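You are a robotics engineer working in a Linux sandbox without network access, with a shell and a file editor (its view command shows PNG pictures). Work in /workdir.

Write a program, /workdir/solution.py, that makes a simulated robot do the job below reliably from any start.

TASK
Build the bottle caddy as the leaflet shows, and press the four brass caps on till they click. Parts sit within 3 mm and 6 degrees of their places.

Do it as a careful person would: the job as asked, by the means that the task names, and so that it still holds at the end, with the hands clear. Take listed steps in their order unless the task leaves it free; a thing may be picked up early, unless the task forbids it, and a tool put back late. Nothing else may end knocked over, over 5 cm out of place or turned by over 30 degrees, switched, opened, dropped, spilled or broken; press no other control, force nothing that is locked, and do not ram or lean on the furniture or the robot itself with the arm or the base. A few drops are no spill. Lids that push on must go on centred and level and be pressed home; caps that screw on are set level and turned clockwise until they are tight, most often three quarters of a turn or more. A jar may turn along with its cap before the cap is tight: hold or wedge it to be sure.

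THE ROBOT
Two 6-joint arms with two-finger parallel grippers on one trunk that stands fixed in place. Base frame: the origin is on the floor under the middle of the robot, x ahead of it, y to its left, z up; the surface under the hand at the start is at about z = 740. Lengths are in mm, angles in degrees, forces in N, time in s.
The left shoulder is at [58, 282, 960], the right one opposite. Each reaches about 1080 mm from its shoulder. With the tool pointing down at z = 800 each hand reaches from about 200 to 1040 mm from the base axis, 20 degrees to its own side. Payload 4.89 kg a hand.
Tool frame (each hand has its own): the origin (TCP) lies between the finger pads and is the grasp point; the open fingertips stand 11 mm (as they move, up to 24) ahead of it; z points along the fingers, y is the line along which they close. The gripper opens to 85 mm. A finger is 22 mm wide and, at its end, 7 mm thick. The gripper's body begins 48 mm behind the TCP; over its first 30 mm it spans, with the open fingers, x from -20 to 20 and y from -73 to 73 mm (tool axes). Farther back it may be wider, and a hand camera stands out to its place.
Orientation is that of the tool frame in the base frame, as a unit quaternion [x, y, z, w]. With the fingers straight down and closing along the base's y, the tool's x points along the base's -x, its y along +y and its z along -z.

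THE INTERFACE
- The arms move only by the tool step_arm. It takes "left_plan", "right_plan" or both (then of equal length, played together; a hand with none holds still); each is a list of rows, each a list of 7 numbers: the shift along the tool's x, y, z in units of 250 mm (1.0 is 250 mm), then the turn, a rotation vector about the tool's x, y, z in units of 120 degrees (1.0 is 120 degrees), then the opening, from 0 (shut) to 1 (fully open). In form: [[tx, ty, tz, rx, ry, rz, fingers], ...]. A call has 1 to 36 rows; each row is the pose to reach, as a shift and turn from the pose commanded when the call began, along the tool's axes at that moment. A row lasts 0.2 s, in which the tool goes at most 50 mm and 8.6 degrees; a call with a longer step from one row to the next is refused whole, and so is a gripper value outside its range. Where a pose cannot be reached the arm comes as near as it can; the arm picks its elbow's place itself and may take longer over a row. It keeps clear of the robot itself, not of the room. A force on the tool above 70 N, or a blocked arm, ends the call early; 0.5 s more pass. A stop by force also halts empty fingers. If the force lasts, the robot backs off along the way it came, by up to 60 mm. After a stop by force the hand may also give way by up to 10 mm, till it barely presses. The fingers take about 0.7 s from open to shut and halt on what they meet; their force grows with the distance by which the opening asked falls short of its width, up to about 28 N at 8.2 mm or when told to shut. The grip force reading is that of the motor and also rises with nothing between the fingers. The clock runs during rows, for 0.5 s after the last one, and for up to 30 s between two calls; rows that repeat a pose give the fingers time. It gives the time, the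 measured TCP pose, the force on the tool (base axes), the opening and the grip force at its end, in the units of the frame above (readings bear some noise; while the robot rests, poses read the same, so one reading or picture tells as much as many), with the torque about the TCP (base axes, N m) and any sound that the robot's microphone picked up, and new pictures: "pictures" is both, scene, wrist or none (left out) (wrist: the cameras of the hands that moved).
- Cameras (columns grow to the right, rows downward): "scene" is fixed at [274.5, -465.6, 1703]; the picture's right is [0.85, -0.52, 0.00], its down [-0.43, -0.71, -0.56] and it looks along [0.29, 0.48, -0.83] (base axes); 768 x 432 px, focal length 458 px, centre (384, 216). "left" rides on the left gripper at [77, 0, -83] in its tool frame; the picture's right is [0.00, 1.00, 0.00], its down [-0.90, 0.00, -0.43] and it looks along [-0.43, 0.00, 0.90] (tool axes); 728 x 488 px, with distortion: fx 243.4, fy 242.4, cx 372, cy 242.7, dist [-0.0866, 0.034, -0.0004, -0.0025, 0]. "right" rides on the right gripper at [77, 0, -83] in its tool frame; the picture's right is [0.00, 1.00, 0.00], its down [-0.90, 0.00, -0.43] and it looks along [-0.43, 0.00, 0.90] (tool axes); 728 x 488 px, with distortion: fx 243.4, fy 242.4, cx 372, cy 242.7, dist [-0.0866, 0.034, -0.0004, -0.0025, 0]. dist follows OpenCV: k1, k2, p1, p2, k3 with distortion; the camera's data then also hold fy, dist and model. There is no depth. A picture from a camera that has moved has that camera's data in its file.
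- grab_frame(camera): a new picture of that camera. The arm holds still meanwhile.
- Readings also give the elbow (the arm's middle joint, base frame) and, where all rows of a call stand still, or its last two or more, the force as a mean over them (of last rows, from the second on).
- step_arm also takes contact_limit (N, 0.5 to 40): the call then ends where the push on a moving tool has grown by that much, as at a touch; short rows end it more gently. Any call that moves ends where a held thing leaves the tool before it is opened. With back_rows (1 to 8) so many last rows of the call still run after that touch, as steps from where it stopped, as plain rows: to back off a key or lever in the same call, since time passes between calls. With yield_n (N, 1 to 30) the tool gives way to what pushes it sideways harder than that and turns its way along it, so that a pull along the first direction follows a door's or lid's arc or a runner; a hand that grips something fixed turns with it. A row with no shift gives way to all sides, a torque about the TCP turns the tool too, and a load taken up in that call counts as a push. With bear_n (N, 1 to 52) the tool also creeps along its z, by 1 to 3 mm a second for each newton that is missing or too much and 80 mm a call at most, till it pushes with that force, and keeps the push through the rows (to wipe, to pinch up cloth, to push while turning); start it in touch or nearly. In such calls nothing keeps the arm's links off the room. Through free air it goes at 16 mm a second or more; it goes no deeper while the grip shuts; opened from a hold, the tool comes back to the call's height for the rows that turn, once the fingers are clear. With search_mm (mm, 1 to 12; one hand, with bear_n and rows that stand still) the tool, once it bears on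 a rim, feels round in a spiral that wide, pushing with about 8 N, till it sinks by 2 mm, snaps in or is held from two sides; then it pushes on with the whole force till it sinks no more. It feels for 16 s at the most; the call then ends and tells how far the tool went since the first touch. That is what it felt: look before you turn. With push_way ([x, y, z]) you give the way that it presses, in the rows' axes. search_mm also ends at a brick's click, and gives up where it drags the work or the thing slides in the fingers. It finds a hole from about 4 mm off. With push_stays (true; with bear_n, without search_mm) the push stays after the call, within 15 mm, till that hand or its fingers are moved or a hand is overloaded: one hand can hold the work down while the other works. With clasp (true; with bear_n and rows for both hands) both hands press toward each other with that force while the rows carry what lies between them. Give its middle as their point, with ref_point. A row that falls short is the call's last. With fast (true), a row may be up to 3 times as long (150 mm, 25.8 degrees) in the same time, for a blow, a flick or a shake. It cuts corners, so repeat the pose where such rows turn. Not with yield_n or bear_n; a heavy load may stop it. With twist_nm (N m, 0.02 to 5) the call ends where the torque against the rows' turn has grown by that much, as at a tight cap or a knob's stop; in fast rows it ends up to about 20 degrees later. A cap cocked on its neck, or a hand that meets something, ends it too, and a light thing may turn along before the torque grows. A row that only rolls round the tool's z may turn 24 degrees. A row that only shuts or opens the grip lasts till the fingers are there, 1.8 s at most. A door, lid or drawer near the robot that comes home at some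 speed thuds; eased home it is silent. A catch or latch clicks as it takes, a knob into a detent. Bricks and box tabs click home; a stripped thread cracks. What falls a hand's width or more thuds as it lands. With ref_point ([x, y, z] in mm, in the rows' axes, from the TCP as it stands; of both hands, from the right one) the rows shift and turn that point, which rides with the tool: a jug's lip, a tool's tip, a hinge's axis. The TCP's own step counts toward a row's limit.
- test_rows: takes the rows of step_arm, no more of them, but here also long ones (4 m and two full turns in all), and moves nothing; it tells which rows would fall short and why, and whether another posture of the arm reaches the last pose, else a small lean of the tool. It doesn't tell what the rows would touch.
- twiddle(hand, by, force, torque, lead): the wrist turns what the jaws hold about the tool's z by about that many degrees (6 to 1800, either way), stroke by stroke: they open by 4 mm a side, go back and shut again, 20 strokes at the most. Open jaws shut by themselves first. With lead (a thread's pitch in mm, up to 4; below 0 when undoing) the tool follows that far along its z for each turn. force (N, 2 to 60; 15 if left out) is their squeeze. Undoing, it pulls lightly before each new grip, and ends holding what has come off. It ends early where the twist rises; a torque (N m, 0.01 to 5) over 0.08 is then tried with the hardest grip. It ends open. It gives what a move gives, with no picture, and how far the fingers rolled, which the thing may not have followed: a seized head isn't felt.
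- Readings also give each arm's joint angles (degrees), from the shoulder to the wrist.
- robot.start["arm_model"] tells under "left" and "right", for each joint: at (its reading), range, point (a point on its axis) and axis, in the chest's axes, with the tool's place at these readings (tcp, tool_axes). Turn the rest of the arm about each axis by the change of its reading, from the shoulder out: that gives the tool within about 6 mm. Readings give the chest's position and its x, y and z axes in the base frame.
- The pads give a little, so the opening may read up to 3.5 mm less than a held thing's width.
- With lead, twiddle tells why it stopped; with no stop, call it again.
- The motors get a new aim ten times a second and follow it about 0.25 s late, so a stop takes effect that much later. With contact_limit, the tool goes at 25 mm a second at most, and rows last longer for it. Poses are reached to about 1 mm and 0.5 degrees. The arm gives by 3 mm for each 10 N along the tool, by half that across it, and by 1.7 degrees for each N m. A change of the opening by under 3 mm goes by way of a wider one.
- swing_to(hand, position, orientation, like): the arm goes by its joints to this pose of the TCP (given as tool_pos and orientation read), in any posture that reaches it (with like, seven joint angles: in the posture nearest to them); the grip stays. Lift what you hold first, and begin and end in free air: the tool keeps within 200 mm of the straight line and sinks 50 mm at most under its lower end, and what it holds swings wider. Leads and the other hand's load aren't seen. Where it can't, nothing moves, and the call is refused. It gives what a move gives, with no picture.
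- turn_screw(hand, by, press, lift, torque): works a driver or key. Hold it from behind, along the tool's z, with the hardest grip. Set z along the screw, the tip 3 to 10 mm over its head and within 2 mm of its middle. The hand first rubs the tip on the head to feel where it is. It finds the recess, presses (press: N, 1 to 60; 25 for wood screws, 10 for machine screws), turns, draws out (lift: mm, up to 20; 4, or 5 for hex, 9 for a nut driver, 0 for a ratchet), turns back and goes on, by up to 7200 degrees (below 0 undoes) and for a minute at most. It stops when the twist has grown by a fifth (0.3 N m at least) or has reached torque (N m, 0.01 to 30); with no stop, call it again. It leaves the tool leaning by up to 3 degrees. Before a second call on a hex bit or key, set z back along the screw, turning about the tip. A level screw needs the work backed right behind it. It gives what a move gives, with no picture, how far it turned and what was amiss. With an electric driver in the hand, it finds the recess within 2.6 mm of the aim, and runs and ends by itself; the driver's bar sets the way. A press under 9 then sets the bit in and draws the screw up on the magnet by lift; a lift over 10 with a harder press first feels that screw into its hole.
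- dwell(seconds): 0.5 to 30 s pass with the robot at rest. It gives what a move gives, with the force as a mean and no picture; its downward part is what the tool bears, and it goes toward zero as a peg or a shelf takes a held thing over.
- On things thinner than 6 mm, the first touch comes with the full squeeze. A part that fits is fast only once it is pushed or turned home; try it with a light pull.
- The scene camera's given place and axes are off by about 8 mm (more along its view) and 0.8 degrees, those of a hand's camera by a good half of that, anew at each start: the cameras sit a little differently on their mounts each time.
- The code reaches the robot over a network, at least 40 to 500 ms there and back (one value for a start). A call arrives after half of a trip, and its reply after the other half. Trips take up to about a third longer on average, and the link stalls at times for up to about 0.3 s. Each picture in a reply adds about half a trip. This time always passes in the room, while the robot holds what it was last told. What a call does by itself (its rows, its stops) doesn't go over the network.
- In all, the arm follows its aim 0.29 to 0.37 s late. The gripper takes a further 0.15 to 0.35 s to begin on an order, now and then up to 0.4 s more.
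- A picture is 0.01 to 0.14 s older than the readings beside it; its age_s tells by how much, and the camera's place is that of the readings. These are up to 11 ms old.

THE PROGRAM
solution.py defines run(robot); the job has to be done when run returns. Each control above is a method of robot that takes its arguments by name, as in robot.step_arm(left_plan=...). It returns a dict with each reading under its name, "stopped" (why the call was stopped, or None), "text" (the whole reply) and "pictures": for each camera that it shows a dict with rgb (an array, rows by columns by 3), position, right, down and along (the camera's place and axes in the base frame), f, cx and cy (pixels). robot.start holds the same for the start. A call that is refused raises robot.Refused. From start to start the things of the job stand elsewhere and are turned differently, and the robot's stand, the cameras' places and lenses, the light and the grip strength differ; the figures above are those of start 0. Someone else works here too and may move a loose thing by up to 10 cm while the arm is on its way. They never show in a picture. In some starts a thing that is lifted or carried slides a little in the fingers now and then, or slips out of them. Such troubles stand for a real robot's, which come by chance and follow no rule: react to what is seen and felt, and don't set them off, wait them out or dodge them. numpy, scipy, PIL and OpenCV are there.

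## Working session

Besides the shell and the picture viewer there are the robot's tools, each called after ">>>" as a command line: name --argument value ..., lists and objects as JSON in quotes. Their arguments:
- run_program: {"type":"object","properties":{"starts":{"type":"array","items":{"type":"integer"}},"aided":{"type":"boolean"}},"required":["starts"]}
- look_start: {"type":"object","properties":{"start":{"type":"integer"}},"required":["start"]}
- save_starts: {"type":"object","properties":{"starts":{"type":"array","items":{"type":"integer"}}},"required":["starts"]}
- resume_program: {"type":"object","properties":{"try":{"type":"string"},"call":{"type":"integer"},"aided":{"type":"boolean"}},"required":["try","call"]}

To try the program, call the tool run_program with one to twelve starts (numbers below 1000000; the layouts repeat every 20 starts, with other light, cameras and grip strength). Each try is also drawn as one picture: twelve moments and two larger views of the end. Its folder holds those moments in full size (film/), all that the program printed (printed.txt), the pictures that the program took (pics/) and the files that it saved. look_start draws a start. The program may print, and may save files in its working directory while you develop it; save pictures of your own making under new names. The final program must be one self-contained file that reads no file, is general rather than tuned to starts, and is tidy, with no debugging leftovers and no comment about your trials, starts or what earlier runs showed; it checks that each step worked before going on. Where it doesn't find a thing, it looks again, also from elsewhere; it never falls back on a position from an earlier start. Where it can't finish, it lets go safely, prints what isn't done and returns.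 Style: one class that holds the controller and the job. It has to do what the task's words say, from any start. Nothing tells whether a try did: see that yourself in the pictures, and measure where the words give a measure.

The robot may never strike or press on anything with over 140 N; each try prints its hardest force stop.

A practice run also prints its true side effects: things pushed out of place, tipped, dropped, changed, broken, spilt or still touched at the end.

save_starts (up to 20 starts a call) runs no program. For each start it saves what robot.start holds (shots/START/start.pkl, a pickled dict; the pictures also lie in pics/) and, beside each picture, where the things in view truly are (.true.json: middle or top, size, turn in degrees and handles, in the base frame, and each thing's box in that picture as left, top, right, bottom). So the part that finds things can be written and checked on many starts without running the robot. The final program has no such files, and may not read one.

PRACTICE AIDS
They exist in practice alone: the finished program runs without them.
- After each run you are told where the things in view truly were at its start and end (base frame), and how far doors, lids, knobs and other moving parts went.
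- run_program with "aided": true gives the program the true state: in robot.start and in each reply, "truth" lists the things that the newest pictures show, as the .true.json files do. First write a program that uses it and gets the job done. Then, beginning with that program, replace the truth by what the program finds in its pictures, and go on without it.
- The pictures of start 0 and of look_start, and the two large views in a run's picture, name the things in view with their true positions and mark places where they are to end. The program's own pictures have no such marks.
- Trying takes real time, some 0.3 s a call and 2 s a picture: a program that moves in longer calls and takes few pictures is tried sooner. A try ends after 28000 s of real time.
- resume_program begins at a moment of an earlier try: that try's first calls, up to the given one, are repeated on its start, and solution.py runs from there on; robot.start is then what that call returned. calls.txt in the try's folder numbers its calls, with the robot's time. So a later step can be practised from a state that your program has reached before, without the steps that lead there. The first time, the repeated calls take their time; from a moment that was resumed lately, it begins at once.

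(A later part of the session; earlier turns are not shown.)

```bash
cd /workdir && cat src/b_vision.py
```

```text
# ---------------------------------------------------------------- pictures

CELL = 2.0
LINEAR = ((np.arange(256) / 255) ** 2.2).astype(np.float32)


def project(view, points, camera=None):
    """Pixels of points, and which of them lie inside the picture."""
    camera = view.camera if camera is None else camera
    local = (points - camera[:3, 3]) @ camera[:3, :3]
    depth = np.maximum(local[..., 2], 1e-3)
    x, y = np.clip(local[..., 0] / depth, -3, 3), np.clip(local[..., 1] / depth, -3, 3)
    k1, k2, p1, p2, k3 = view.dist
    r = x * x + y * y
    radial = 1 + r * (k1 + r * (k2 + r * k3))
    u = (x * radial + 2 * p1 * x * y + p2 * (r + 2 * x * x)) * view.focal[0] + view.centre[0]
    v = (y * radial + p1 * (r + 2 * y * y) + 2 * p2 * x * y) * view.focal[1] + view.centre[1]
    rows, columns = view.rgb.shape[:2]
    return np.stack([u, v], -1), (local[..., 2] > 20) & (u > 5) & (u < columns - 6) & (v > 5) & (v < rows - 6)


def sample(image, pixels):
    pixels = pixels.astype(np.float32)
    return cv2.remap(image, pixels[..., 0], pixels[..., 1], cv2.INTER_LINEAR, borderMode=cv2.BORDER_REPLICATE)


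def contour(view, cloud):
    """Points and directions along the silhouette of a convex cloud."""
    local = placed(inverse(view.camera), cloud)
    if local[:, 2].min() < 20:
        return np.zeros((0, 3)), np.zeros((0, 3))
    ring = cloud[ConvexHull(local[:, :2] / local[:, 2:], qhull_options="QJ").vertices]
    points, directions = along_edges(loop(ring), 1.5, 0.75)
    first = np.unique(np.round(points / 1.2), axis=0, return_index=True)[1]
    return points[first], directions[first]


def visible_edges(view, form, matrix, others):
    """Edge points of a shape that a view can show: their places, pixels and normals."""
    pieces = [(placed(matrix, form.points), form.directions @ matrix[:3, :3].T)]
    pieces += [contour(view, placed(matrix, cloud)) for cloud in form.rounds]
    points, directions = (np.concatenate(column) for column in zip(*pieces))
    keep = project(view, points)[1]
    eye = view.camera[:3, 3]
    for bodies, margin in ((bodies_of(form, matrix), -0.25), (view.hands, 1.5), (others, 0.8)):
        keep[keep] = ~hidden(eye, points[keep], bodies, margin)
    points, directions = points[keep], directions[keep]
    pixels = project(view, points)[0]
    tangents = project(view, points + directions)[0] - pixels
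    scale = np.linalg.norm(tangents, axis=1)
    normals = tangents[:, ::-1] * (-1, 1) / np.maximum(scale, 1e-6)[:, None]
    # Edges that run side by side within the blur cannot be told apart.
    i, j = cKDTree(pixels).query_pairs(6.0, output_type="ndarray").T
    apart = np.abs(((pixels[j] - pixels[i]) * normals[i]).sum(1))
    twins = (np.abs((normals[i] * normals[j]).sum(1)) > 0.95) & (apart > 1.0) & (apart < 3.2)
    keep = scale > 0.2
    keep[i[twins]] = keep[j[twins]] = False
    return SimpleNamespace(points=points[keep], pixels=pixels[keep], normals=normals[keep],
                           weights=np.minimum(1, scale[keep] * 1.5))


def steepness(view, edges, reach):
    """How fast the light changes across each edge point, every half pixel to either side,
    and the same as a contrast. A lens blurs light, so edges are placed in linear values."""
    steps = np.arange(-reach - 2, reach + 2.1, 0.5)
    across = edges.pixels[:, None] + steps[:, None] * edges.normals[:, None]
    sideways = (edges.normals[:, ::-1] * (1, -1))[:, None]
    light = LINEAR[view.rgb]
    colours = sum(sample(light, across + k * sideways) for k in (-1.2, 0, 1.2)) / 3
    change = 2 * np.linalg.norm(gaussian_filter1d(colours, 1.6, axis=1, order=1), axis=2)
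    return steps, change, 50 * change / (0.012 + gaussian_filter1d(colours.mean(2), 4, axis=1))


def nearest_edge(steps, change, steep, reach):
    """For each profile, where its best edge within reach lies, and how distinct that is (0 to 1)."""
    peaks = np.zeros(change.shape, bool)
    peaks[:, 1:-1] = (change[:, 1:-1] >= change[:, :-2]) & (change[:, 1:-1] > change[:, 2:])
    merit = peaks * (np.abs(steps) <= reach) * np.minimum(steep, 30) * np.exp(-0.5 * (steps / reach) ** 2)
    rows, best = np.arange(len(steep)), merit.argmax(1).clip(1, len(steps) - 2)
    before, top, after = (change[rows, best + k] for k in (-1, 0, 1))
    place = steps[best] + np.clip(0.25 * (before - after) / np.minimum(before - 2 * top + after, -1e-9), -0.3, 0.3)
    return place, np.clip((steep[rows, best] - 3) / 10, 0, 1) * (merit[rows, best] > 0)


def leverage(view, edges, pivot):
    """Pixels by which each edge point moves across its edge, for each mm and degree about a pivot."""
    local = placed(inverse(pivot), edges.points)
    moved = [project(view, placed(pivot @ nudge(0.05 * axis), local))[0] for axis in np.eye(6)]
    return np.stack([((pixels - edges.pixels) * edges.normals).sum(1) / 0.05 for pixels in moved], 1)


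def robust_step(levers, errors, weights, prior, pull, scale):
    """A least squares step that disregards outliers."""
    step = np.zeros(levers.shape[1])
    for _ in range(6):
        trust = weights / (1 + ((errors - levers @ step) / scale) ** 2)
        information = levers.T @ (levers * trust[:, None]) + np.diag(prior)
        step = np.linalg.solve(information, levers.T @ (trust * errors) + prior * pull)
    return step


def best_shift(levers, steep, weights, centre, spread):
    """The change of pose, within twice its spread, that lays most edge points on edges."""
    merit = np.minimum(steep / 20, 1)
    merit = (merit - 0.6 * gaussian_filter1d(merit, 7, axis=1)) * weights[:, None]
    random = np.random.default_rng(0)
    rows, middle = np.arange(len(merit)), merit.shape[1] // 2
    tries = np.r_[[np.zeros(6)], centre + random.uniform(-2, 2, (3000, 6)) * spread]
    for share in (0.25, 0.1, 0.04, 0.0):
        columns = np.clip(np.rint(2 * tries @ levers.T).astype(int) + middle, 0, 2 * middle)
        scores = merit[rows, columns].sum(1) * np.exp(-0.015 * (((tries - centre) / spread) ** 2).sum(1))
        best = tries[np.argsort(-scores)[:30]]
        tries = np.r_[best, best.repeat(20, 0) + random.normal(0, share, (600, 6)) * spread]
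    return best[0]


def fit(views, form, guess, spread, others=(), pivot=None):
    """Fits a shape's pose to the edges in some views.

    spread says how far off the guess may be, in shifts and turns about the pivot (else about the
    guess). The result has the pose, how many edge points should show, and as its support the share
    of them that do; that is cut where the last view, or the edges across one axis, do much worse.
    """
    pivot = guess if pivot is None else pivot
    spread = np.maximum(np.asarray(spread, float), 1e-3)
    rest, delta = inverse(pivot) @ guess, np.zeros(6)
    for stage in ("wide", "wide", 2.5, 1.5, 1.5):
        frame = pivot @ nudge(delta)
        seen = [(view, visible_edges(view, form, frame @ rest, others)) for view in views]
        seen = [(view, edges) for view, edges in seen if len(edges.points)]
        if sum(len(edges.points) for _, edges in seen) < 8:
            return SimpleNamespace(pose=guess, count=0, support=0.0, parts=np.zeros(4))
        levers = np.concatenate([leverage(view, edges, frame) for view, edges in seen])
        weights = np.concatenate([edges.weights * view.weight for view, edges in seen])
        reach = stage
        if stage == "wide":
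            reach = int(np.clip(2 * np.percentile(np.linalg.norm(levers * spread, axis=1), 90), 3, 40))
        profiles = [steepness(view, edges, reach) for view, edges in seen]
        steps, change, steep = profiles[0][0], *(np.concatenate([each[k] for each in profiles]) for k in (1, 2))
        if stage == "wide":
            some = slice(None, None, len(steep) // 700 + 1)
            step = best_shift(levers[some], steep[some], weights[some], -delta, spread)
        else:
            errors, clear = nearest_edge(steps, change, steep, reach)
            step = robust_step(levers, errors, 0.5 * weights * clear, spread ** -2, -delta, 0.5)
        delta = offset(pivot, frame @ nudge(step))
    met = np.minimum(1, 2 * clear) * (np.abs(errors - levers @ step) < 0.9)
    newest = weights * (np.arange(len(weights)) >= len(weights) - len(seen[-1][1].points))
    bearing = weights * levers[:, :2].T ** 2 / ((levers[:, :3] ** 2).sum(1) + 1e-9)
    overall, newest, *sides = (share @ met / (share.sum() + 1e-9) for share in (weights, newest, *bearing))
    return SimpleNamespace(pose=pivot @ nudge(delta) @ rest, count=weights.sum(), parts=(overall, newest, *sides),
                           support=min(overall, newest + 0.15, min(sides) + 0.2))


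def clearest(views, points, others, count):
    """The views that show most of some points, and from nearest; the best comes last."""
    points = points[::len(points) // 60 + 1]

    def merit(view):
        eye = view.camera[:3, 3]
        shown = project(view, points)[1] & ~hidden(eye, points, view.hands + others, 0)
        return shown.mean() ** 3 / length(points.mean(0) - eye)

    return sorted(views, key=merit)[-count:]


def calibrate(views, base, others=()):
    """Finds how a camera sits on its hand, and the base's pose, from views of the base."""
    change = np.zeros(10)
    prior = np.array([4, 4, 5, 0.6, 0.6, 0.6, 20, 20, 10, 10.0]) ** -2
    for reach in (24, 18, 14, 9, 6, 4, 2.5, 1.5, 1.5):
        mount, matrix = MOUNT @ nudge(change[:6]), base @ pose(change[6:9], change[9])
        rows = []
        for view in views:
            view.camera = view.tool @ mount
            edges = visible_edges(view, SHAPES["base"], matrix, others)
            if len(edges.points):
                errors, clear = nearest_edge(*steepness(view, edges, reach), reach)
                levers = np.c_[-leverage(view, edges, view.camera), leverage(view, edges, matrix)[:, [0, 1, 2, 5]]]
                rows.append((levers, errors, edges.weights * clear, edges.weights))
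        levers, errors, trust, _ = (np.concatenate(column) for column in zip(*rows))
        step = robust_step(levers, errors, 0.5 * trust, prior, -change, max(0.4, reach / 5))
        change += step
    supports = [trust @ (np.abs(errors - levers @ step) < 0.9) / weights.sum() for levers, errors, trust, weights in rows]
    return SimpleNamespace(mount=MOUNT @ nudge(change[:6]), pose=base @ pose(change[6:9], change[9]), supports=supports)


def from_above(view, area, height, others=()):
    """A view redrawn as a map of a level plane, rows along x, and where that map holds."""
    x, y = np.meshgrid(np.arange(*area[0], CELL), np.arange(*area[1], CELL), indexing="ij")
    points = np.stack([x, y, np.full(x.shape, height)], -1)
    pixels, known = project(view, points)
    coarse = points[::3, ::3]
    eye = view.camera[:3, 3]
    covered = hidden(eye, coarse.reshape(-1, 3), view.hands, 4) | hidden(eye, coarse.reshape(-1, 3), others, 2)
    covered = cv2.dilate(covered.reshape(coarse.shape[:2]).astype(np.uint8), np.ones((2, 2), np.uint8), anchor=(0, 0))
    known &= covered.repeat(3, 0).repeat(3, 1)[:x.shape[0], :x.shape[1]] == 0
    known &= np.linalg.norm(points - eye, axis=-1) < 2.2 * (eye[2] - height)
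    return sample(view.rgb, pixels).astype(np.float32), known


def tint_map(views, area, height, others=(), channel=0):
    """How much redder (channel 0) or greener (1) than blue each spot of a level plane is, in the view that
    shows it least so: the table is grey, and what stands on that spot looks tinted from everywhere."""
    layers = []
    for view in views:
        colours, known = from_above(view, area, height, others)
        layers.append(np.where(known, (colours[..., channel] - colours[..., 2]) / (colours.sum(2) + 30), np.inf))
    tint = np.min(layers, 0)
    known = np.isfinite(tint)
    grey = np.percentile(tint[known], 30) if known.any() else 0
    return np.where(known, tint - grey, 0).astype(np.float32)


def white_map(views, area, height):
    """How much whiter than the table each spot of a level plane is in most views, on the scale of a tint."""
    layers = []
    for view in views:
        colours, known = from_above(view, area, height)
        if known.sum() > 5000:
            white = colours.min(2)
            layers.append(np.ma.masked_where(~known, white / (np.median(white[known]) + 1) - 1))
    return 0.4 * np.ma.median(np.ma.stack(layers), 0).filled(0).astype(np.float32)


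def peaks(scores, count, apart):
    """The cells with the best scores, some way apart, as far as they stand out."""
    scores, cells = scores.copy(), []
    while len(cells) < count and scores.max() > 0.04:
        cells.append(np.unravel_index(scores.argmax(), scores.shape))
        cv2.circle(scores, (int(cells[-1][1]), int(cells[-1][0])), int(apart / CELL), -1, -1)
    return cells


def rectangles(tint, area, size, count):
    """The likeliest places and turns of a tinted rectangle with grey all round it."""
    long, wide = (max(1, int(side / CELL / 2)) for side in size)
    rows, columns = tint.shape
    span = int(np.hypot(rows, columns)) + 1
    best, best_yaw = np.full(tint.shape, -1, np.float32), np.zeros(tint.shape)
    for yaw in range(0, 180, 3):
        turn = cv2.getRotationMatrix2D((columns / 2, rows / 2), -yaw, 1)
        turn[:, 2] += ((span - columns) / 2, (span - rows) / 2)
        turned = cv2.warpAffine(np.clip(tint, 0, 0.2), turn, (span, span))

        def patches(half_long, half_wide, *offsets):
            means = cv2.blur(turned, (2 * half_wide + 1, 2 * half_long + 1))
            return [np.roll(means, shift, (0, 1)) for shift in offsets]

        piece, inner = long // 5 + 1, max(1, wide - 2)
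        inside = patches(piece, inner, *[(k, 0) for k in np.linspace(piece + 2 - long, long - piece - 2, 5).astype(int)])
        around = patches(long, 2, (0, -wide - 5), (0, wide + 5)) + patches(2, inner, (-long - 5, 0), (long + 5, 0))
        scores = (np.min(inside, 0) + np.mean(inside, 0)) / 2 - np.mean(around, 0)
        scores = cv2.warpAffine(scores, turn, (columns, rows), flags=cv2.WARP_INVERSE_MAP | cv2.INTER_LINEAR)
        best_yaw[scores > best] = yaw
        best = np.maximum(best, scores)
    return [(area[0][0] + CELL * i, area[1][0] + CELL * j, best_yaw[i, j]) for i, j in peaks(best, count, 20)]


def discs(tint, area, radius, count):
    """The likeliest places of a tinted disc with grey all round it."""
    distance = CELL * np.hypot(*np.mgrid[-12:13, -12:13])
    inside, around = distance < radius - 2, (distance > radius + 5) & (distance < radius + 12)
    scores = cv2.filter2D(tint, -1, (inside / inside.sum() - around / around.sum()).astype(np.float32))
    return [(area[0][0] + CELL * i, area[1][0] + CELL * j, 0) for i, j in peaks(scores, count, 20)]


def candidates(kind, views, area, others):
    """Poses on the table at which a kind of thing may stand, the likeliest first."""
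    if kind == "leaflet":
        places = rectangles(white_map(views, area, TABLE + 8), area, (420, 16), 4)
        return [pose((x, y, TABLE), yaw - 90) @ pose((-8, 0, 0)) for x, y, yaw in places]
    if kind == "cap":
        places = discs(tint_map(views, area, TABLE + 9, others, 1), area, CAP_RADIUS, 7)
    else:
        size = np.ptp(SHAPES[kind].skin, axis=0)
        places = rectangles(tint_map(views, area, TABLE + size[2] / 2, others), area, size[:2], 6)
    return [pose((x, y, TABLE - SHAPES[kind].skin[:, 2].min()), yaw) for x, y, yaw in places]
```

```bash
cd /workdir && cat src/c_motion.py
```

```text
class CaddyBuilder:
    """Holds the controller of both arms and the job."""

    def __init__(self, robot):
        self.robot = robot
        self.reply = robot.start
        self.tool, self.width, self.force, self.torque, self.aim, self.opening = {}, {}, {}, {}, {}, {}
        self.mount = {hand: MOUNT for hand in HANDS}
        self.shoulder = {hand: np.add(robot.start["arm_model"][hand]["point"][0], robot.start["chest position"])
                         for hand in HANDS}
        self.twists = {hand: [] for hand in HANDS}
        self.load = {hand: None for hand in HANDS}
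        self.clicked = False
        self.read(robot.start)
        for hand in HANDS:
            self.aim[hand], self.opening[hand] = self.tool[hand], min(85.0, self.width[hand])
        self.things = []
        self.furniture = {kind: self.add(kind) for kind in ("leaflet", "base", "rack", "stand")}
        self.base, self.table = self.furniture["base"], None
        for store, stock in STOCK.items():
            for kind, place in stock:
                self.add(kind, place, self.furniture[store])
        for kind, seats in SEATS.items():
            for _ in seats[len(self.of_kind(kind)):]:
                self.add(kind)

    # ------------------------------------------------------------ controller

    def read(self, reply):
        self.reply = reply
        for hand in HANDS:
            self.tool[hand] = pose(reply[f"{hand}_tool_pos"])
            self.tool[hand][:3, :3] = Rotation.from_quat(reply[f"{hand}_orientation"]).as_matrix()
            self.width[hand] = reply[f"{hand}_gripper_width"]
            self.force[hand] = np.array(reply.get(f"{hand}_mean force", reply[f"{hand}_force"]))
            self.torque[hand] = np.array(reply[f"{hand}_wrist_torque"])
        heard = reply.get("heard") or ""
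        if "snap" in heard or "pop" in heard:
            self.clicked = heard.rfind("snap") > heard.rfind("pop")
        for hand, part in self.load.items():
            if part:
                part.pose = self.tool[hand] @ part.grip
                if self.width[hand] < HANDLING[part.kind].thickness / 2:
                    part.grip = self.load[hand] = None
                    part.lost, self.aim[hand] = True, self.tool[hand]
                    raise RuntimeError("it slipped out of the fingers")

    def view_of(self, hand, picture):
        """A picture with its camera's pose. The tool's reading gives the place; the camera's
        own data give the axes more finely, once their slight steady error is taken out."""
        axes = Rotation.from_matrix(np.c_[picture["right"], picture["down"], picture["along"]] @ MOUNT[:3, :3].T)
        self.twists[hand].append((Rotation.from_matrix(self.tool[hand][:3, :3]) * axes.inv()).as_rotvec())
        tool = self.tool[hand].copy()
        tool[:3, :3] = (Rotation.from_rotvec(np.mean(self.twists[hand][-12:], 0)) * axes).as_matrix()
        self.tool[hand] = tool
        fingers = bodies_of(gripper_shape(round(self.width[hand])), tool)[:-1] + self.hand_bodies(OTHER[hand])
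        loads = [body for part in self.load.values() if part for body in bodies_of(part.form, part.pose)]
        return SimpleNamespace(hand=hand, rgb=picture["rgb"], tool=tool, camera=tool @ self.mount[hand], weight=1.0,
                               fingers=fingers, hands=fingers + loads,
                               focal=(picture["f"], picture.get("fy", picture["f"])),
                               centre=(picture["cx"] - 0.5, picture["cy"] - 0.5), dist=picture.get("dist", np.zeros(5)))

    def look(self, hand):
        return self.view_of(hand, self.robot.grab_frame(camera=hand)["pictures"][hand])

    def heading(self, hand, tool):
        """The direction of the arm's plane when the tool is at a pose."""
        x, y, _ = placed(tool, (0, 0, -242)) - self.shoulder[hand]
        return np.degrees(np.arctan2(y, x) + SIDE[hand] * np.arcsin(min(1, 134 / np.hypot(x, y))))

    def wrist_turn(self, hand, tool):
        return wrapped(yaw_of(tool @ DOWN) - self.heading(hand, tool))

    def spare_reach(self, hand, tool):
        """How much farther the arm could stretch at a pose; negative where it cannot get there."""
        heading = np.radians(self.heading(hand, tool))
        across = np.array([-np.sin(heading), np.cos(heading), 0])
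        link = np.cross(tool[:3, 2], across)
        wrist = placed(tool, (0, 0, -242)) - 100 * link / max(length(link), 1e-6) - self.shoulder[hand]
        stretch = length(wrist - across * (wrist @ across))
        return min(808 - stretch, stretch - 152, 10 * (168 - abs(self.wrist_turn(hand, tool))))

    def line(self, hand, start, end, step=45.0, turn=8.0):
        """Poses along a straight line; the wrist turns the way that its range allows."""
        yaws = [yaw_of(end_pose @ DOWN) for end_pose in (start, end)]
        leans = [pose(yaw=-yaw) @ end_pose for yaw, end_pose in zip(yaws, (start, end))]
        swing = (self.wrist_turn(hand, end) - self.wrist_turn(hand, start)
                 + wrapped(self.heading(hand, end) - self.heading(hand, start)))
        lean, shift = offset(*leans) * (0, 0, 0, 1, 1, 1), end[:3, 3] - start[:3, 3]
        count = int(max(length(shift) / step, (abs(swing) + length(lean)) / turn)) + 1
        poses = []
        for share in np.arange(1, count + 1) / count:
            poses.append(pose(yaw=yaws[0] + share * swing) @ leans[0] @ nudge(share * lean))
            poses[-1][:3, 3] = start[:3, 3] + share * shift
        return poses

    def arrived(self, hand):
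        miss = offset(self.aim[hand], self.tool[hand])
        return max(length(miss[:3]), length(miss[3:])) < 6 + 0.4 * length(self.force[hand])

    def play(self, hand, poses, opening=None, **options):
        """Sends poses as rows. Returns why the arm was stopped, or None."""
        if opening is not None:
            self.opening[hand] = opening
        poses = list(poses)
        while poses:
            steps = [offset(self.aim[hand], target) for target in poses[:36]]
            count = next((i for i, step in enumerate(steps) if length(step[3:]) > 170), len(steps))
            rows = [[*map(float, step[:3] / 250), *map(float, step[3:] / 120), float(self.opening[hand] / 85)]
                    for step in steps[:count]]
            self.read(self.robot.step_arm(**{f"{hand}_plan": rows}, pictures="none", **options))
            self.aim[hand], poses = poses[count - 1], poses[count:]
            if not (self.reply["stopped"] or poses or self.arrived(hand)):
                self.read(self.robot.dwell(seconds=0.7))
            if self.reply["stopped"] or not (poses or self.arrived(hand)):
                self.aim[hand] = self.tool[hand]
                return self.reply["stopped"] or "the pose was not reached"
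        return None

    def move(self, hand, *targets, opening=None, step=45.0, turn=8.0, rest=1, **options):
        poses = []
        for target in targets:
            poses += self.line(hand, poses[-1] if poses else self.aim[hand], target, step, turn)
        return self.play(hand, poses + poses[-1:] * rest, opening, **options)

    def grip(self, hand, opening):
        return self.play(hand, [self.aim[hand]] * 2, opening)

    def settle(self, hand, target):
        """Moves to a pose. The arm's error changes from spot to spot, so only half of it is taken out."""
        self.move(hand, target)
        error = self.tool[hand][:3, 3] - target[:3, 3]
        if length(error[:2]) > 0.8:
            self.move(hand, shifted(self.aim[hand], -0.5 * error))

    # ------------------------------------------------------------ the things on the table

    def add(self, kind, matrix=np.eye(4), holder=None):
        """A thing's holder is what it stands in; its grip is its pose in the hand that has it, and
        its seat is its place on the base once it is built in. It is lost until it has been found."""
        self.things.append(SimpleNamespace(number=len(self.things), kind=kind, form=SHAPES[kind], pose=matrix,
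                                           holder=holder, grip=None, seat=None, lost=holder is None))
        return self.things[-1]

    def of_kind(self, kind):
        return [thing for thing in self.things if thing.kind == kind]

    def group(self, thing):
        """A thing with all that stands in it."""
        return [thing] + [other for other in self.things if other.holder is thing]

    def whole(self, thing):
        return compound([(each.form, inverse(thing.pose) @ each.pose) for each in self.group(thing)])

    def put(self, thing, matrix):
        change = matrix @ inverse(thing.pose)
        for each in self.group(thing):
            each.pose = change @ each.pose
        thing.lost = False

    def obstacles(self, *skipped):
        return [body for thing in self.things
                if thing.grip is None and not (thing.holder or thing).lost and all(thing is not s for s in skipped)
                for body in bodies_of(thing.form, thing.pose)]

    # ------------------------------------------------------------ getting about

    def hand_bodies(self, hand):
        return bodies_of(gripper_shape(round(self.width[hand])), self.tool[hand])

    def surroundings(self, hand):
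        """All that a hand has to keep clear of."""
        load = self.load[OTHER[hand]]
        return self.obstacles() + self.hand_bodies(OTHER[hand]) + (bodies_of(load.form, load.pose) if load else [])

    def room(self, hand, tool, bodies):
        """The gap between some bodies or the table, and the hand with its load at a pose."""
        points = gripper_shape(round(max(self.opening[hand], self.width[hand]))).skin
        if self.load[hand]:
            points = np.r_[points, placed(self.load[hand].grip, self.load[hand].form.skin)]
        points = placed(tool, points)
        return min(gap(points, bodies), points[:, 2].min() - TABLE)

    def within_reach(self, hand, tool, spare=3.0):
        """The pose, drawn toward the shoulder as far as it takes for the arm to get there."""
        inward = (self.shoulder[hand] - tool[:3, 3]) * (1, 1, 0)
        for distance in range(0, 200, 5):
            nearer = shifted(tool, inward * distance / length(inward))
            if self.spare_reach(hand, nearer) >= spare:
                return nearer
        return tool

    def route(self, hand, target):
        """Stops on a free way to a pose: straight there, or up, across and down. None if there is none."""
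        start, bodies = self.aim[hand], self.surroundings(hand)

        def free(a, b, margin):
            poses = self.line(hand, a, b, 18, 8)
            return (all(self.spare_reach(hand, tool) > -4 for tool in poses)
                    and all(self.room(hand, tool, bodies) >= margin for tool in poses))

        if free(start, target, 18):
            return [target]
        ends = [min(4, self.room(hand, tool, bodies)) - 2 for tool in (start, target)]
        if ends[1] < -2:
            return None
        for upright, height in product((False, True), np.arange(max(start[2, 3], target[2, 3]), 1200, 20)):
            up, over = (raised(levelled(tool @ DOWN) @ DOWN if upright else tool, height - tool[2, 3])
                        for tool in (start, target))
            up, over = self.within_reach(hand, up, 0), self.within_reach(hand, over, 0)
            if free(up, over, 18) and free(start, up, ends[0]) and free(over, target, ends[1]):
                return [up, over, target]
        return None

    def travel(self, hand, target, opening=None):
        """Goes to a pose by a free way. Tells whether the hand got there."""
        stops = self.route(hand, target)
        if stops is None:
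            return False
        poses = []
        for stop in stops:
            here = poses[-1] if poses else self.aim[hand]
            if length(offset(here, stop)) > 0.5 or stop is target:
                poses += self.line(hand, here, stop, 40) + [stop]
        if self.play(hand, poses):
            return False
        return opening is None or abs(opening - self.opening[hand]) < 1 or not self.grip(hand, opening)

    def go(self, hand, *choices, opening=None):
        """Goes to the first of some poses that it can get to."""
        if not any(self.travel(hand, target, opening) for target in choices):
            raise RuntimeError("the hand found no free way")

    def park(self, hand):
        if length(offset(self.aim[hand], PARKED[hand])) > 10:
            self.go(hand, PARKED[hand], raised(PARKED[hand], 80))

    def take_turn(self, hand):
        """Gets the other hand out of the way."""
        self.park(OTHER[hand])
```

```bash
cd /workdir && sed -n 1,260p src/d_job.py
```

```text
    # ------------------------------------------------------------ finding

    def look_down(self, hand, spots):
        self.take_turn(hand)
        return [self.look(hand) for x, y in spots
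                if any(self.travel(hand, self.within_reach(hand, hand_pose((x, y, z), pitch=-20))) for z in (1020, 1080))]

    def survey(self, shift=(0, 0)):
        return [view for hand in HANDS for view in self.look_down(hand, np.add(SURVEY[hand], shift))]

    def searches(self, thing, views):
        """Views with the area to search in them: those given, else some from above the place
        where a thing was, and then views of the whole table from ever other places."""
        if views:
            yield views, WORK_AREA
        else:
            x, y, _ = thing.pose[:3, 3]
            spots = [(x + 30, y - 140), (x + 190, y), (x + 30, y + 140)]
            yield self.look_down("left" if y > 40 else "right", spots), ((x - 260, x + 260), (y - 260, y + 260))
        for shift in ((-60, 70), (50, -80), (0, 0)):
            yield self.survey(shift), WORK_AREA

    def sightings(self, thing, views, area):
        """The poses at which the views show such a thing, other than the known ones; the clearest first."""
        others, form, results = self.obstacles(), self.whole(thing), []
        variants = [pose((x, 0, 0), yaw) for x in (0, -37, 37) for yaw in (0, 180)] if thing.kind == "rack" else [pose()]
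        for rank, guess in enumerate(candidates(thing.kind, views, area, others)):
            if thing.kind != "leaflet" and abs(yaw_of(inverse(thing.pose) @ guess)) > 90:
                guess = guess @ pose(yaw=180)
            near = clearest(views, placed(guess, thing.form.skin), others, 1 if self.table is None else 2)
            for variant in variants:
                found = fit(near, form, guess @ variant, (7, 7, 2 if self.table is None else 0.3, 0, 0, 2.5), others)
                if found.support > SEEN and found.count > 15:
                    results.append((found.support - 0.03 * rank, shifted(found.pose, (0, 0, guess[2, 3] - found.pose[2, 3]))))
        poses = []
        for _, matrix in sorted(results, key=lambda result: -result[0]):
            if gap(placed(matrix, thing.form.skin), others) > -4:
                poses.append(matrix)
                others = others + bodies_of(thing.form, matrix)
        return poses

    def find(self, things, views=()):
        """Looks for those of some things that are lost, until all are found."""
        lost = [thing for thing in things if thing.lost]
        for views, area in self.searches(lost[0], views) if lost else ():
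            for kind in dict.fromkeys(thing.kind for thing in lost):
                alike = [thing for thing in lost if thing.kind == kind]
                for thing, matrix in zip(alike, self.sightings(alike[0], views, area)):
                    self.put(thing, matrix)
            lost = [thing for thing in lost if thing.lost]
            if not lost:
                return
        if lost:
            raise RuntimeError("not found: " + ", ".join(thing.kind for thing in lost))

    def calibration_views(self, hand):
        side, centre = SIDE[hand], self.base.pose[:3, 3]
        x, y, _ = centre - self.shoulder[hand]
        ahead = np.degrees(np.arctan2(y, x))
        views = []
        for yaw, pitch, across, distance in ((0, -15, 150, 220), (0, 25, 0, 190), (0, -15, -150, 220), (0, -38, 0, 180),
                                             (-90, -38, 0, 180), (-90, 0, 0, 110), (90, 0, 0, 110), (90, -38, 0, 180),
                                             (160, -10, 0, 150)):
            tool = hand_pose(centre, ahead + side * yaw, pitch) @ pose((-45, side * across, -distance))
            for lift in range(0, 150, 30):
                tried = self.within_reach(hand, raised(tool, lift), 10)
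                if self.room(hand, tried, self.obstacles()) >= 35 and self.travel(hand, tried):
                    views.append(self.look(hand))
                    break
        return views

    def calibrate_camera(self, hand):
        """Finds how a camera sits on its hand. Returns the views that it took."""
        for _ in range(3):
            self.find([self.base])
            self.take_turn(hand)
            views = self.calibration_views(hand)
            found = calibrate(views, self.base.pose, self.obstacles(self.base)) if len(views) > 4 else None
            if found and np.sort(found.supports)[0] > 0.35 and np.median(found.supports) > 0.6:
                self.mount[hand], self.base.pose = found.mount, found.pose
                return views
            self.base.lost = True
        raise RuntimeError(f"the {hand} camera could not be calibrated")

    def turn_posts(self, views):
        """Finds which way the grooves of the posts face; they are all packed alike."""
        posts, merits = self.of_kind("post"), np.zeros(4)
        for post in posts:
            others = self.obstacles(post)
            near = clearest(views, placed(post.pose, post.form.skin), others, 3)
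            merits += [fit(near, post.form, post.pose @ pose(yaw=90 * k), (2, 2, 0.5, 0.5, 0.5, 2), others).support
                       for k in range(4)]
        for post in posts:
            post.pose = post.pose @ pose(yaw=90 * merits.argmax())

    def take_stock(self):
        """Finds all things and calibrates both cameras."""
        views = self.survey()
        self.find(self.furniture.values(), views)
        views += self.calibrate_camera("right") + self.calibrate_camera("left")
        for view in views:
            view.camera = view.tool @ self.mount[view.hand]
        for thing in (self.furniture[kind] for kind in ("leaflet", "rack", "stand")):
            near = clearest(views, placed(thing.pose, thing.form.skin), self.obstacles(*self.group(thing)), 3)
            self.measure(thing, near, (6, 6, 0, 0, 0, 1))
        self.turn_posts(views)
        self.table = ()
        self.find(self.things, views)
        self.table = solid(np.concatenate([placed(thing.pose, thing.form.skin) for thing in self.things]))

    # ------------------------------------------------------------ measuring

    def measure(self, thing, views, spread, point=(0, 0, 0), widen=1):
        """Refines a thing's pose from some views, and tells whether they bear it out. spread holds
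        about a point of the thing, and is widened by a factor if the fit is poor."""
        form, others, pivot = self.whole(thing), self.obstacles(*self.group(thing)), thing.pose @ pose(point)
        found = fit(views, form, thing.pose, spread, others, pivot)
        if found.support < 0.7 and widen > 1:
            wider = fit(views, form, thing.pose, np.multiply(spread, widen), others, pivot)
            found = wider if wider.support > found.support + 0.1 else found
        self.last_fit = found
        seen = found.support > (SEEN if len(self.group(thing)) == 1 else SEEN - 0.12)
        if seen:
            self.put(thing, found.pose)
        return seen

    def measure_base(self, views):
        return self.measure(self.base, views, (2, 2, 0, 0, 0, 1), widen=4)

    def post_watcher(self, hand, goal):
        """Brings the free hand to where its camera sees best how the other one's load goes to a goal."""
        part, watcher, choices = self.load[hand], OTHER[hand], []
        some = part.form.skin[::len(part.form.skin) // 60 + 1]
        points = np.r_[placed(part.pose, some), placed(goal, some)]
        bodies = self.obstacles() + self.hand_bodies(hand)
        for azimuth, rise in product(range(30, 151, 20), (120, 220)):
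            tool = looking_at(points.mean(0), SIDE[watcher] * azimuth, 300, rise)
            if self.spare_reach(watcher, tool) > 10 and self.room(watcher, tool, self.surroundings(watcher)) > 30:
                eye = (tool @ MOUNT)[:3, 3]
                facing = abs(self.tool[hand][:3, 1] @ (eye - points.mean(0))) / length(eye - points.mean(0))
                choices.append(((0.3 + facing) * (1 - hidden(eye, points, bodies, -1).mean()), tool))
        return any(self.travel(watcher, tool, 85) for _, tool in sorted(choices, key=lambda choice: -choice[0])[:4])

    def measure_grip(self, views, part, tool, widen):
        """Where a part sits between the pads; they leave it three ways to slide."""
        bare = [SimpleNamespace(**{**vars(view), "hands": view.fingers}) for view in views]
        spread = np.array([2.0 * widen, 0.2, 2.0 * widen, 0.2, 2.0 * widen, 0.2])
        return fit(bare, part.form, tool @ part.grip, spread, self.obstacles(), tool)

    def update_grip(self, hand, own_view=None):
        """Follows the load if it has slid. The hand's own camera sees it edge on, and counts for little."""
        part, views = self.load[hand], [own_view or self.look(hand), self.look(OTHER[hand])]
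        views[0] = SimpleNamespace(**{**vars(views[0]), "weight": 0.03})
        found = self.measure_grip(views, part, self.tool[hand], 1)
        if found.support < 0.8:
            wider = self.measure_grip(views, part, self.tool[hand], 4)
            found = wider if wider.support > found.support + 0.1 else found
        grip = inverse(self.tool[hand]) @ found.pose
        change = offset(np.eye(4), grip @ inverse(part.grip))
        if found.support > SEEN and max(abs(change[0]) / 1.0, abs(change[2]) / 1.5, abs(change[4]) / 0.8) > 1:
            part.grip, part.pose = grip, found.pose

    def anchors(self, kind, seat):
        """The built parts that a part is to slide into or onto, each with the point of it that counts."""
        if kind == "handle":
            return [(divider, (0, 0, 77)) for divider in self.of_kind("divider")]
        if kind in ("divider", "post"):
            return []
        posts = sorted(self.of_kind("post"), key=lambda post: length(post.seat[:2, 3] - seat[:2, 3]))
        height = POST_HEIGHT if "side" in kind else DOWEL_TOP
        return [(post, (0, 0, height)) for post in posts[:1 if kind == "cap" else 2]]

    def goal_for(self, kind, seat):
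        """A seat's pose in the room, moved to suit the way that its anchors really stand."""
        goal, anchors = self.base.pose @ seat, self.anchors(kind, seat)
        if not anchors:
            return goal
        meant = np.array([placed(self.base.pose @ thing.seat, point) for thing, point in anchors])
        real = np.array([placed(thing.pose, point) for thing, point in anchors])
        headings = [np.angle(complex(*(points[-1] - points[0])[:2]), deg=True) for points in (meant, real)]
        return shifted(goal, (real - meant).mean(0) * (1, 1, 0)) @ pose(yaw=wrapped(headings[1] - headings[0]))

    # ------------------------------------------------------------ planning

    def opening_for(self, part):
        return HANDLING[part.kind].thickness + (16 if part.kind in ("post", "cap") else 14)

    def cost_at(self, hand, tool, opening, bodies, lift):
        """How awkward it is to hold the hand at a pose and above it; infinite if it cannot be done."""
        spare = min(self.spare_reach(hand, raised(tool, height)) for height in (0, lift))
        if spare < 2:
            return np.inf
        points = gripper_shape(round(opening)).skin
        room = min(gap(placed(raised(tool, height), points), bodies, 25) for height in (0, 30, 70))
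        if room < 0.5:
            return np.inf
        return (self.wrist_turn(hand, tool) / 90) ** 2 + 20 / spare + 25 / room

    def holds(self, part, place, grasps, bodies=None):
        """The ways to take hold of a part at a place, with the fingers well open or, in a tight spot, barely."""
        bodies = self.obstacles(part) if bodies is None else bodies
        for hand, grasp in product(HANDS, grasps):
            for opening, penalty in ((self.opening_for(part), 0), (HANDLING[part.kind].thickness + 6, 6)):
                cost = self.cost_at(hand, levelled(place) @ grasp, opening, bodies, 50) + penalty
                if cost < np.inf:
                    yield SimpleNamespace(part=part, hand=hand, grasp=grasp, opening=opening, cost=cost)

    def plan(self, holds, goal, turns, lift):
        """The handiest of some holds for bringing a part to a pose, in one of some turns; or None."""
        costs, plans = {}, []
        for hold, turn in product(holds, turns):
            tool = goal @ pose(yaw=turn) @ hold.grasp
            key = (hold.hand, *(tool[:3].round(1) + 0.0).flat)
            if key not in costs:
                costs[key] = self.cost_at(hold.hand, tool, self.opening_for(hold.part), self.obstacles(hold.part), lift)
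            if costs[key] < np.inf:
                plans.append(SimpleNamespace(**{**vars(hold), "cost": hold.cost + costs[key], "turn": pose(yaw=turn)}))
        return min(plans, key=lambda plan: plan.cost, default=None)

    def plan_seat(self, part, place, seat):
        how = HANDLING[part.kind]
        return self.plan(self.holds(part, place, how.grasps), self.base.pose @ seat, how.symmetry, how.entry + 15)

    def walled_in(self, part, place):
        """Whether the finished caddy would keep both hands from a part at a place on the table."""
        bodies = bodies_of(SHAPES["finished caddy"], self.base.pose)
        bodies += [body for thing in self.furniture.values() for body in bodies_of(thing.form, thing.pose)]
        return all(hold.cost > 12 for hold in self.holds(part, place, HANDLING[part.kind].grasps, bodies))

    def free_places(self, part):
        """Where a part can be left: empty places of its store, else on the table; those midway between the arms first."""
        how, others = HANDLING[part.kind], [thing for thing in self.things if thing is not part]
        if how.store:
            places = [self.furniture[how.store].pose @ place for kind, place in STOCK[how.store]
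                      if HANDLING[kind].thickness == how.thickness]
        else:
            places = [pose((x, y, TABLE), yaw) for x in range(360, 760, 25) for y in range(-400, 400, 25)
                      for yaw in ((0,) if part.kind == "cap" else (0, 90, 45, 135))]
        bodies = self.obstacles(part)
        for place in sorted(places, key=lambda place: length(place[:2, 3] - (500, 0))):
            if how.store:
                if all(length(thing.pose[:3, 3] - place[:3, 3]) > 8 for thing in others):
                    yield place
            else:
                points = placed(raised(place, 1), part.form.skin)
                if encloses(self.table, points) and gap(points, bodies) > 30 and not self.walled_in(part, place):
                    yield place

    # ------------------------------------------------------------ handling

    def grasp_pose(self, part, grasp):
        """The hand's pose for a grasp; a part that leans is taken as if it stood straight under it."""
        return pose(placed(part.pose, grasp[:3, 3]), yaw_of(part.pose)) @ pose(-grasp[:3, 3]) @ grasp

    def sight(self, hand, part, grasp, opening):
        """Comes down over a part and measures it from two heights."""
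        top = (0, 0, part.form.skin[:, 2].max())
        spread = (3, 3, 0.5, 0, 0, 0) if part.kind == "cap" else (3, 3, 0.5, 1, 0.3, 2) if part.holder else (3, 3, 0.5, 0, 0, 2)
        views = []
```

```bash
cd /workdir && sed -n 260,500p src/d_job.py; cat src/z_run.py
```

```text
        views = []
        for height in (110, 55):
            above = [self.within_reach(hand, raised(self.grasp_pose(part, grasp), height + more)) for more in (0, 30)]
            self.go(hand, *above, opening=opening)
            views.append(self.look(hand))
            seen = self.measure(part, views, spread, top, widen=3)
            if not seen and (len(views) == 2 or not part.holder and self.last_fit.count > 15):
                (part.holder or part).lost = True
                raise RuntimeError("it is not where it was")

    def pick(self, plan):
        hand, part, grasp, how = plan.hand, plan.part, plan.grasp, HANDLING[plan.part.kind]
        self.take_turn(hand)
        self.sight(hand, part, grasp, plan.opening)
        self.settle(hand, raised(self.grasp_pose(part, grasp), 30))
        blocked = self.move(hand, raised(self.aim[hand], -30), contact_limit=5)
        if not blocked:
            self.grip(hand, 0)
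        if blocked or abs(self.width[hand] - how.thickness + 0.7) > 2.5:
            self.release(hand, plan.opening)
            raise RuntimeError("the fingers did not get hold of it")
        lift = max(35, how.entry + 12) if part.holder is self.base else 35
        slid = offset(self.tool[hand], part.pose @ grasp) * (1, 0, 1, 0, 1, 0)
        part.grip = nudge(slid) @ inverse(grasp)
        part.holder, self.load[hand] = None, part
        self.move(hand, raised(self.aim[hand], lift), step=12)

    def release(self, hand, opening):
        if self.load[hand]:
            self.load[hand].grip = None
            self.load[hand] = None
        self.grip(hand, opening)
        self.move(hand, raised(self.aim[hand], 50), step=20)

    def beside(self, hand, tool, across, back=0):
        """Poses to either side of a pose."""
        return [self.within_reach(hand, tool @ pose((0, side * across, -back))) for side in (-1, 1)]

    def aim_at(self, hand, seat):
        """Carries the load to its seat, and measures the caddy and the grip from there."""
        part = self.load[hand]
        anchors, views = self.anchors(part.kind, seat), []
        for across, height in ((70, 70), (0, 22)):
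            tool = raised(self.goal_for(part.kind, seat), HANDLING[part.kind].entry + height) @ inverse(part.grip)
            choices = sorted(self.beside(hand, tool, across), reverse=bool(anchors),
                             key=lambda choice: length(choice[:2, 3] - self.base.pose[:2, 3]))
            self.go(hand, *choices, self.within_reach(hand, raised(tool, 15)))
            views.append(self.look(hand))
            if not self.measure_base(views) and self.last_fit.count > 100:
                self.move(hand, self.within_reach(hand, raised(self.aim[hand], 100)))
                self.base.lost = True
                raise RuntimeError("the base is not where it was")
            for thing, point in anchors:
                self.measure(thing, views, (1, 1, 0.05, 0.7, 0.7, 1), point)
        goal = self.goal_for(part.kind, seat)
        self.post_watcher(hand, goal)
        self.update_grip(hand, views[-1])
        return goal

    def height_over(self, hand, goal):
        return self.load[hand].pose[2, 3] - goal[2, 3]

    def lower(self, hand, goal, height, speed, push=4):
        """Lowers the load toward a height over its goal. Tells whether a push stopped it."""
        drop = self.height_over(hand, goal) - height
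        return drop > 0 and bool(self.move(hand, raised(self.aim[hand], -drop), step=speed / 5, contact_limit=push))

    def wiggle(self, hand, radius):
        """Presses lightly and goes round in small circles. Returns the push that is left."""
        centre = raised(self.aim[hand], min(0, self.tool[hand][2, 3] - 1.5 - self.aim[hand][2, 3]))
        angles = np.linspace(0, 3.5 * np.pi, 21) if radius else []
        circles = [shifted(centre, radius * min(1, 0.3 + a / 4) * np.array([np.cos(a), np.sin(a), 0])) for a in angles]
        self.play(hand, circles + [centre] * 4)
        return self.force[hand][2]

    def rock_in(self, hand, goal, aside):
        """Sets a short rail between the long ones, one end after the other, each drawn clear of its shoulder."""
        stops = [shifted(goal @ pose((along, 0, height), pitch=pitch), 3 * np.asarray(aside)) @ inverse(self.load[hand].grip)
                 for along, height, pitch in ((-2.5, 12, 2.2), (-2.5, 7.5, 2.2), (2.5, 7.5, 2.2), (2.5, 3.5, 0))]
        if not self.move(hand, *stops, step=1.2, turn=0.7, contact_limit=8):
            self.move(hand, raised(goal, 3) @ inverse(self.load[hand].grip), step=2)

    def slide_in(self, hand, goal, entry, aside):
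        """Lowers the load until it rests at its goal, or on a rim that wiggling does not clear. Once
        it is in its guides it is kept a little aside, away from the parts that it has to pass."""
        self.play(hand, [self.aim[hand]] * 3)
        free = self.force[hand][2]
        for _ in range(7):
            if not self.lower(hand, goal, entry - 5, 6):
                if length(aside) and self.load[hand].kind == "short rail":
                    self.rock_in(hand, goal, aside)
                elif length(aside):
                    self.move(hand, shifted(self.aim[hand], aside))
                aside = (0, 0, 0)
                if not self.lower(hand, goal, 3, 15):
                    self.lower(hand, goal, -6, 6)
            if self.clicked or self.height_over(hand, goal) < 1.5:
                return
            if all(self.wiggle(hand, radius) - free > 1.5 or self.clicked for radius in (0, 1.5, 2.8)):
                return

    def misfit(self, part, goal):
        """How far a part is from a goal at its middle, and how far too high at its highest corner."""
        errors = placed(inverse(goal) @ part.pose, part.form.corners) - part.form.corners
        return length(errors.mean(0)), errors[:, 2].max()

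    def insert(self, hand, goal, entry, aside=(0, 0, 0), click=False):
        """Brings the load down to its goal; where it meets a rim, it is lifted and tried a little aside."""
        part, height = self.load[hand], entry
        self.clicked = False
        for along, across in ((0, 0), (0, 0), (0, 1.2), (0, -1.2), (1.5, 0), (-1.5, 0)):
            self.settle(hand, raised(goal @ pose((along, across, 0)), height + 3) @ inverse(part.grip))
            self.slide_in(hand, goal, height, aside)
            for push in (7, 10) if click else ():
                if not self.clicked and self.height_over(hand, goal) < 5:
                    self.lower(hand, goal, -8, 4, push)
            if not self.clicked:
                self.update_grip(hand)
            rise = self.misfit(part, goal)[1]
            if self.clicked if click else rise < 3:
                return
            height = entry if click or rise > entry - 12 else rise + 2
            self.move(hand, raised(self.aim[hand], max(4, height + 6 - self.height_over(hand, goal))))
        self.move(hand, raised(self.aim[hand], entry + 12 - self.height_over(hand, goal)), step=10)
        raise RuntimeError("it did not go in")

    def put_down(self, hand, place):
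        part = self.load[hand]
        store = HANDLING[part.kind].store
        self.go(hand, raised(place, STORE_DEPTH[store] + 22) @ inverse(part.grip))
        self.post_watcher(hand, place)
        self.update_grip(hand)
        self.insert(hand, place, STORE_DEPTH[store])
        self.release(hand, self.opening_for(part))
        part.pose, part.holder = place, self.furniture.get(store)

    def empty_hands(self):
        """Puts down what a hand still holds, so that it can be gripped afresh."""
        for hand, part in self.load.items():
            for place in self.free_places(part) if part else ():
                bodies, opening = self.obstacles(), self.opening_for(part)
                places = [place @ pose(yaw=turn) for turn in HANDLING[part.kind].turns]
                costs = [self.cost_at(hand, each @ inverse(part.grip), opening, bodies, 50) for each in places]
                if min(costs) < np.inf:
                    self.put_down(hand, places[np.argmin(costs)])
                    break
            if self.load[hand]:
                raise RuntimeError("there is no place to put it down")

    # ------------------------------------------------------------ the job

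    def relay(self, part, seat=None):
        """Moves a part to a free place; with a seat, to one from which a hand can take it there."""
        how = HANDLING[part.kind]
        choices = [list(self.holds(part, part.pose, grasps)) for grasps in (how.grasps, SPARE_GRASPS.get(part.kind, ()))]
        for place in islice(self.free_places(part), 40) if any(choices) else ():
            if seat is None or self.plan_seat(part, place, seat):
                for plan in filter(None, (self.plan(holds, place, how.turns, 50) for holds in choices)):
                    self.pick(plan)
                    self.put_down(plan.hand, place @ plan.turn)
                    return True
        return False

    def make_room(self):
        """Moves parts away from the base while they can still be got at."""
        for part in self.things:
            if part.kind in SEATS and part.holder is None and self.walled_in(part, part.pose):
                self.relay(part)

    def choose(self, kind, seat):
        """The handiest plan for a seat. A part that is there already, but sits badly, goes first."""
        parts = [part for part in self.of_kind(kind) if part.seat is None]
        parts = [part for part in parts if part.holder is self.base] or parts
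        for last_try in (False, True):
            plans = [plan for plan in (self.plan_seat(part, part.pose, seat) for part in parts) if plan]
            if plans:
                return min(plans, key=lambda plan: plan.cost)
            if last_try or not any(self.relay(part, seat) for part in parts):
                raise RuntimeError("no hand can bring it to its place")

    def sits_well(self, hand, part, seat):
        """Looks at a part that has been let go: with the watching hand, and if need be from two more sides."""
        spread = (1.5, 1.5, 1.5, 0, 0, 0) if part.kind == "cap" else (1.5, 1.0, 2, 1.2, 1.2, 0.7)
        views = [self.look(OTHER[hand])]
        for tool in [None] + self.beside(hand, self.aim[hand], 90, 30):
            if tool is not None:
                self.take_turn(hand)
                if not self.travel(hand, tool):
                    continue
                views.append(self.look(hand))
            self.measure_base(views)
            if self.measure(part, views, spread, (0, 0, part.form.corners[:, 2].max()), widen=4):
                distance, rise = self.misfit(part, self.base.pose @ seat)
                if distance < 2.8 and rise < 3.3:
                    return True
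        return False

    def install(self, kind, seat):
        """Brings a part to a seat, and checks that it sits there."""
        self.empty_hands()
        self.find(self.things)
        self.make_room()
        plan = self.choose(kind, seat)
        hand, part, seat = plan.hand, plan.part, seat @ plan.turn
        self.pick(plan)
        goal = self.aim_at(hand, seat)
        outward = (goal[:3, 3] - self.base.pose[:3, 3]) * (1, 1, 0)
        aside = 0.8 * outward / length(outward) if "side" in kind or "rail" in kind else (0, 0, 0)
        self.insert(hand, goal, HANDLING[kind].entry, aside, click=kind == "cap")
        self.release(hand, self.opening_for(part))
        part.pose, part.holder = goal, self.base
        if kind == "cap" and not self.clicked or not self.sits_well(hand, part, seat):
            raise RuntimeError("it does not sit well")
        part.seat = seat

    def persist(self, name, step, *arguments):
        """Does a step, and begins it anew where it went wrong. Tells whether it got done."""
        for _ in range(5):
            try:
                step(*arguments)
                return True
            except (RuntimeError, self.robot.Refused) as trouble:
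                print(f"{name}: {trouble}")
        return False

    def build(self):
        """Takes the leaflet's steps in their order, as far as they succeed."""
        if not self.persist("finding the parts", self.take_stock):
            return
        for kind, seats in SEATS.items():
            for seat in sorted(seats, key=lambda seat: -length((self.base.pose @ seat)[:3, 3] - self.shoulder["right"])):
                if not self.persist(kind, self.install, kind, seat):
                    return

    def finish(self):
        """Lets go, takes the hands away and tells what is not done."""
        self.persist("letting go", self.empty_hands)
        for hand in HANDS:
            self.persist("parking", self.park, hand)
        left = [thing.kind for thing in self.things if thing.kind in SEATS and thing.seat is None]
        print("Not done, still to be fitted: " + ", ".join(left) if left else "The caddy is built and all four caps clicked.")


def run(robot):
    builder = CaddyBuilder(robot)
    builder.build()
    builder.finish()
```

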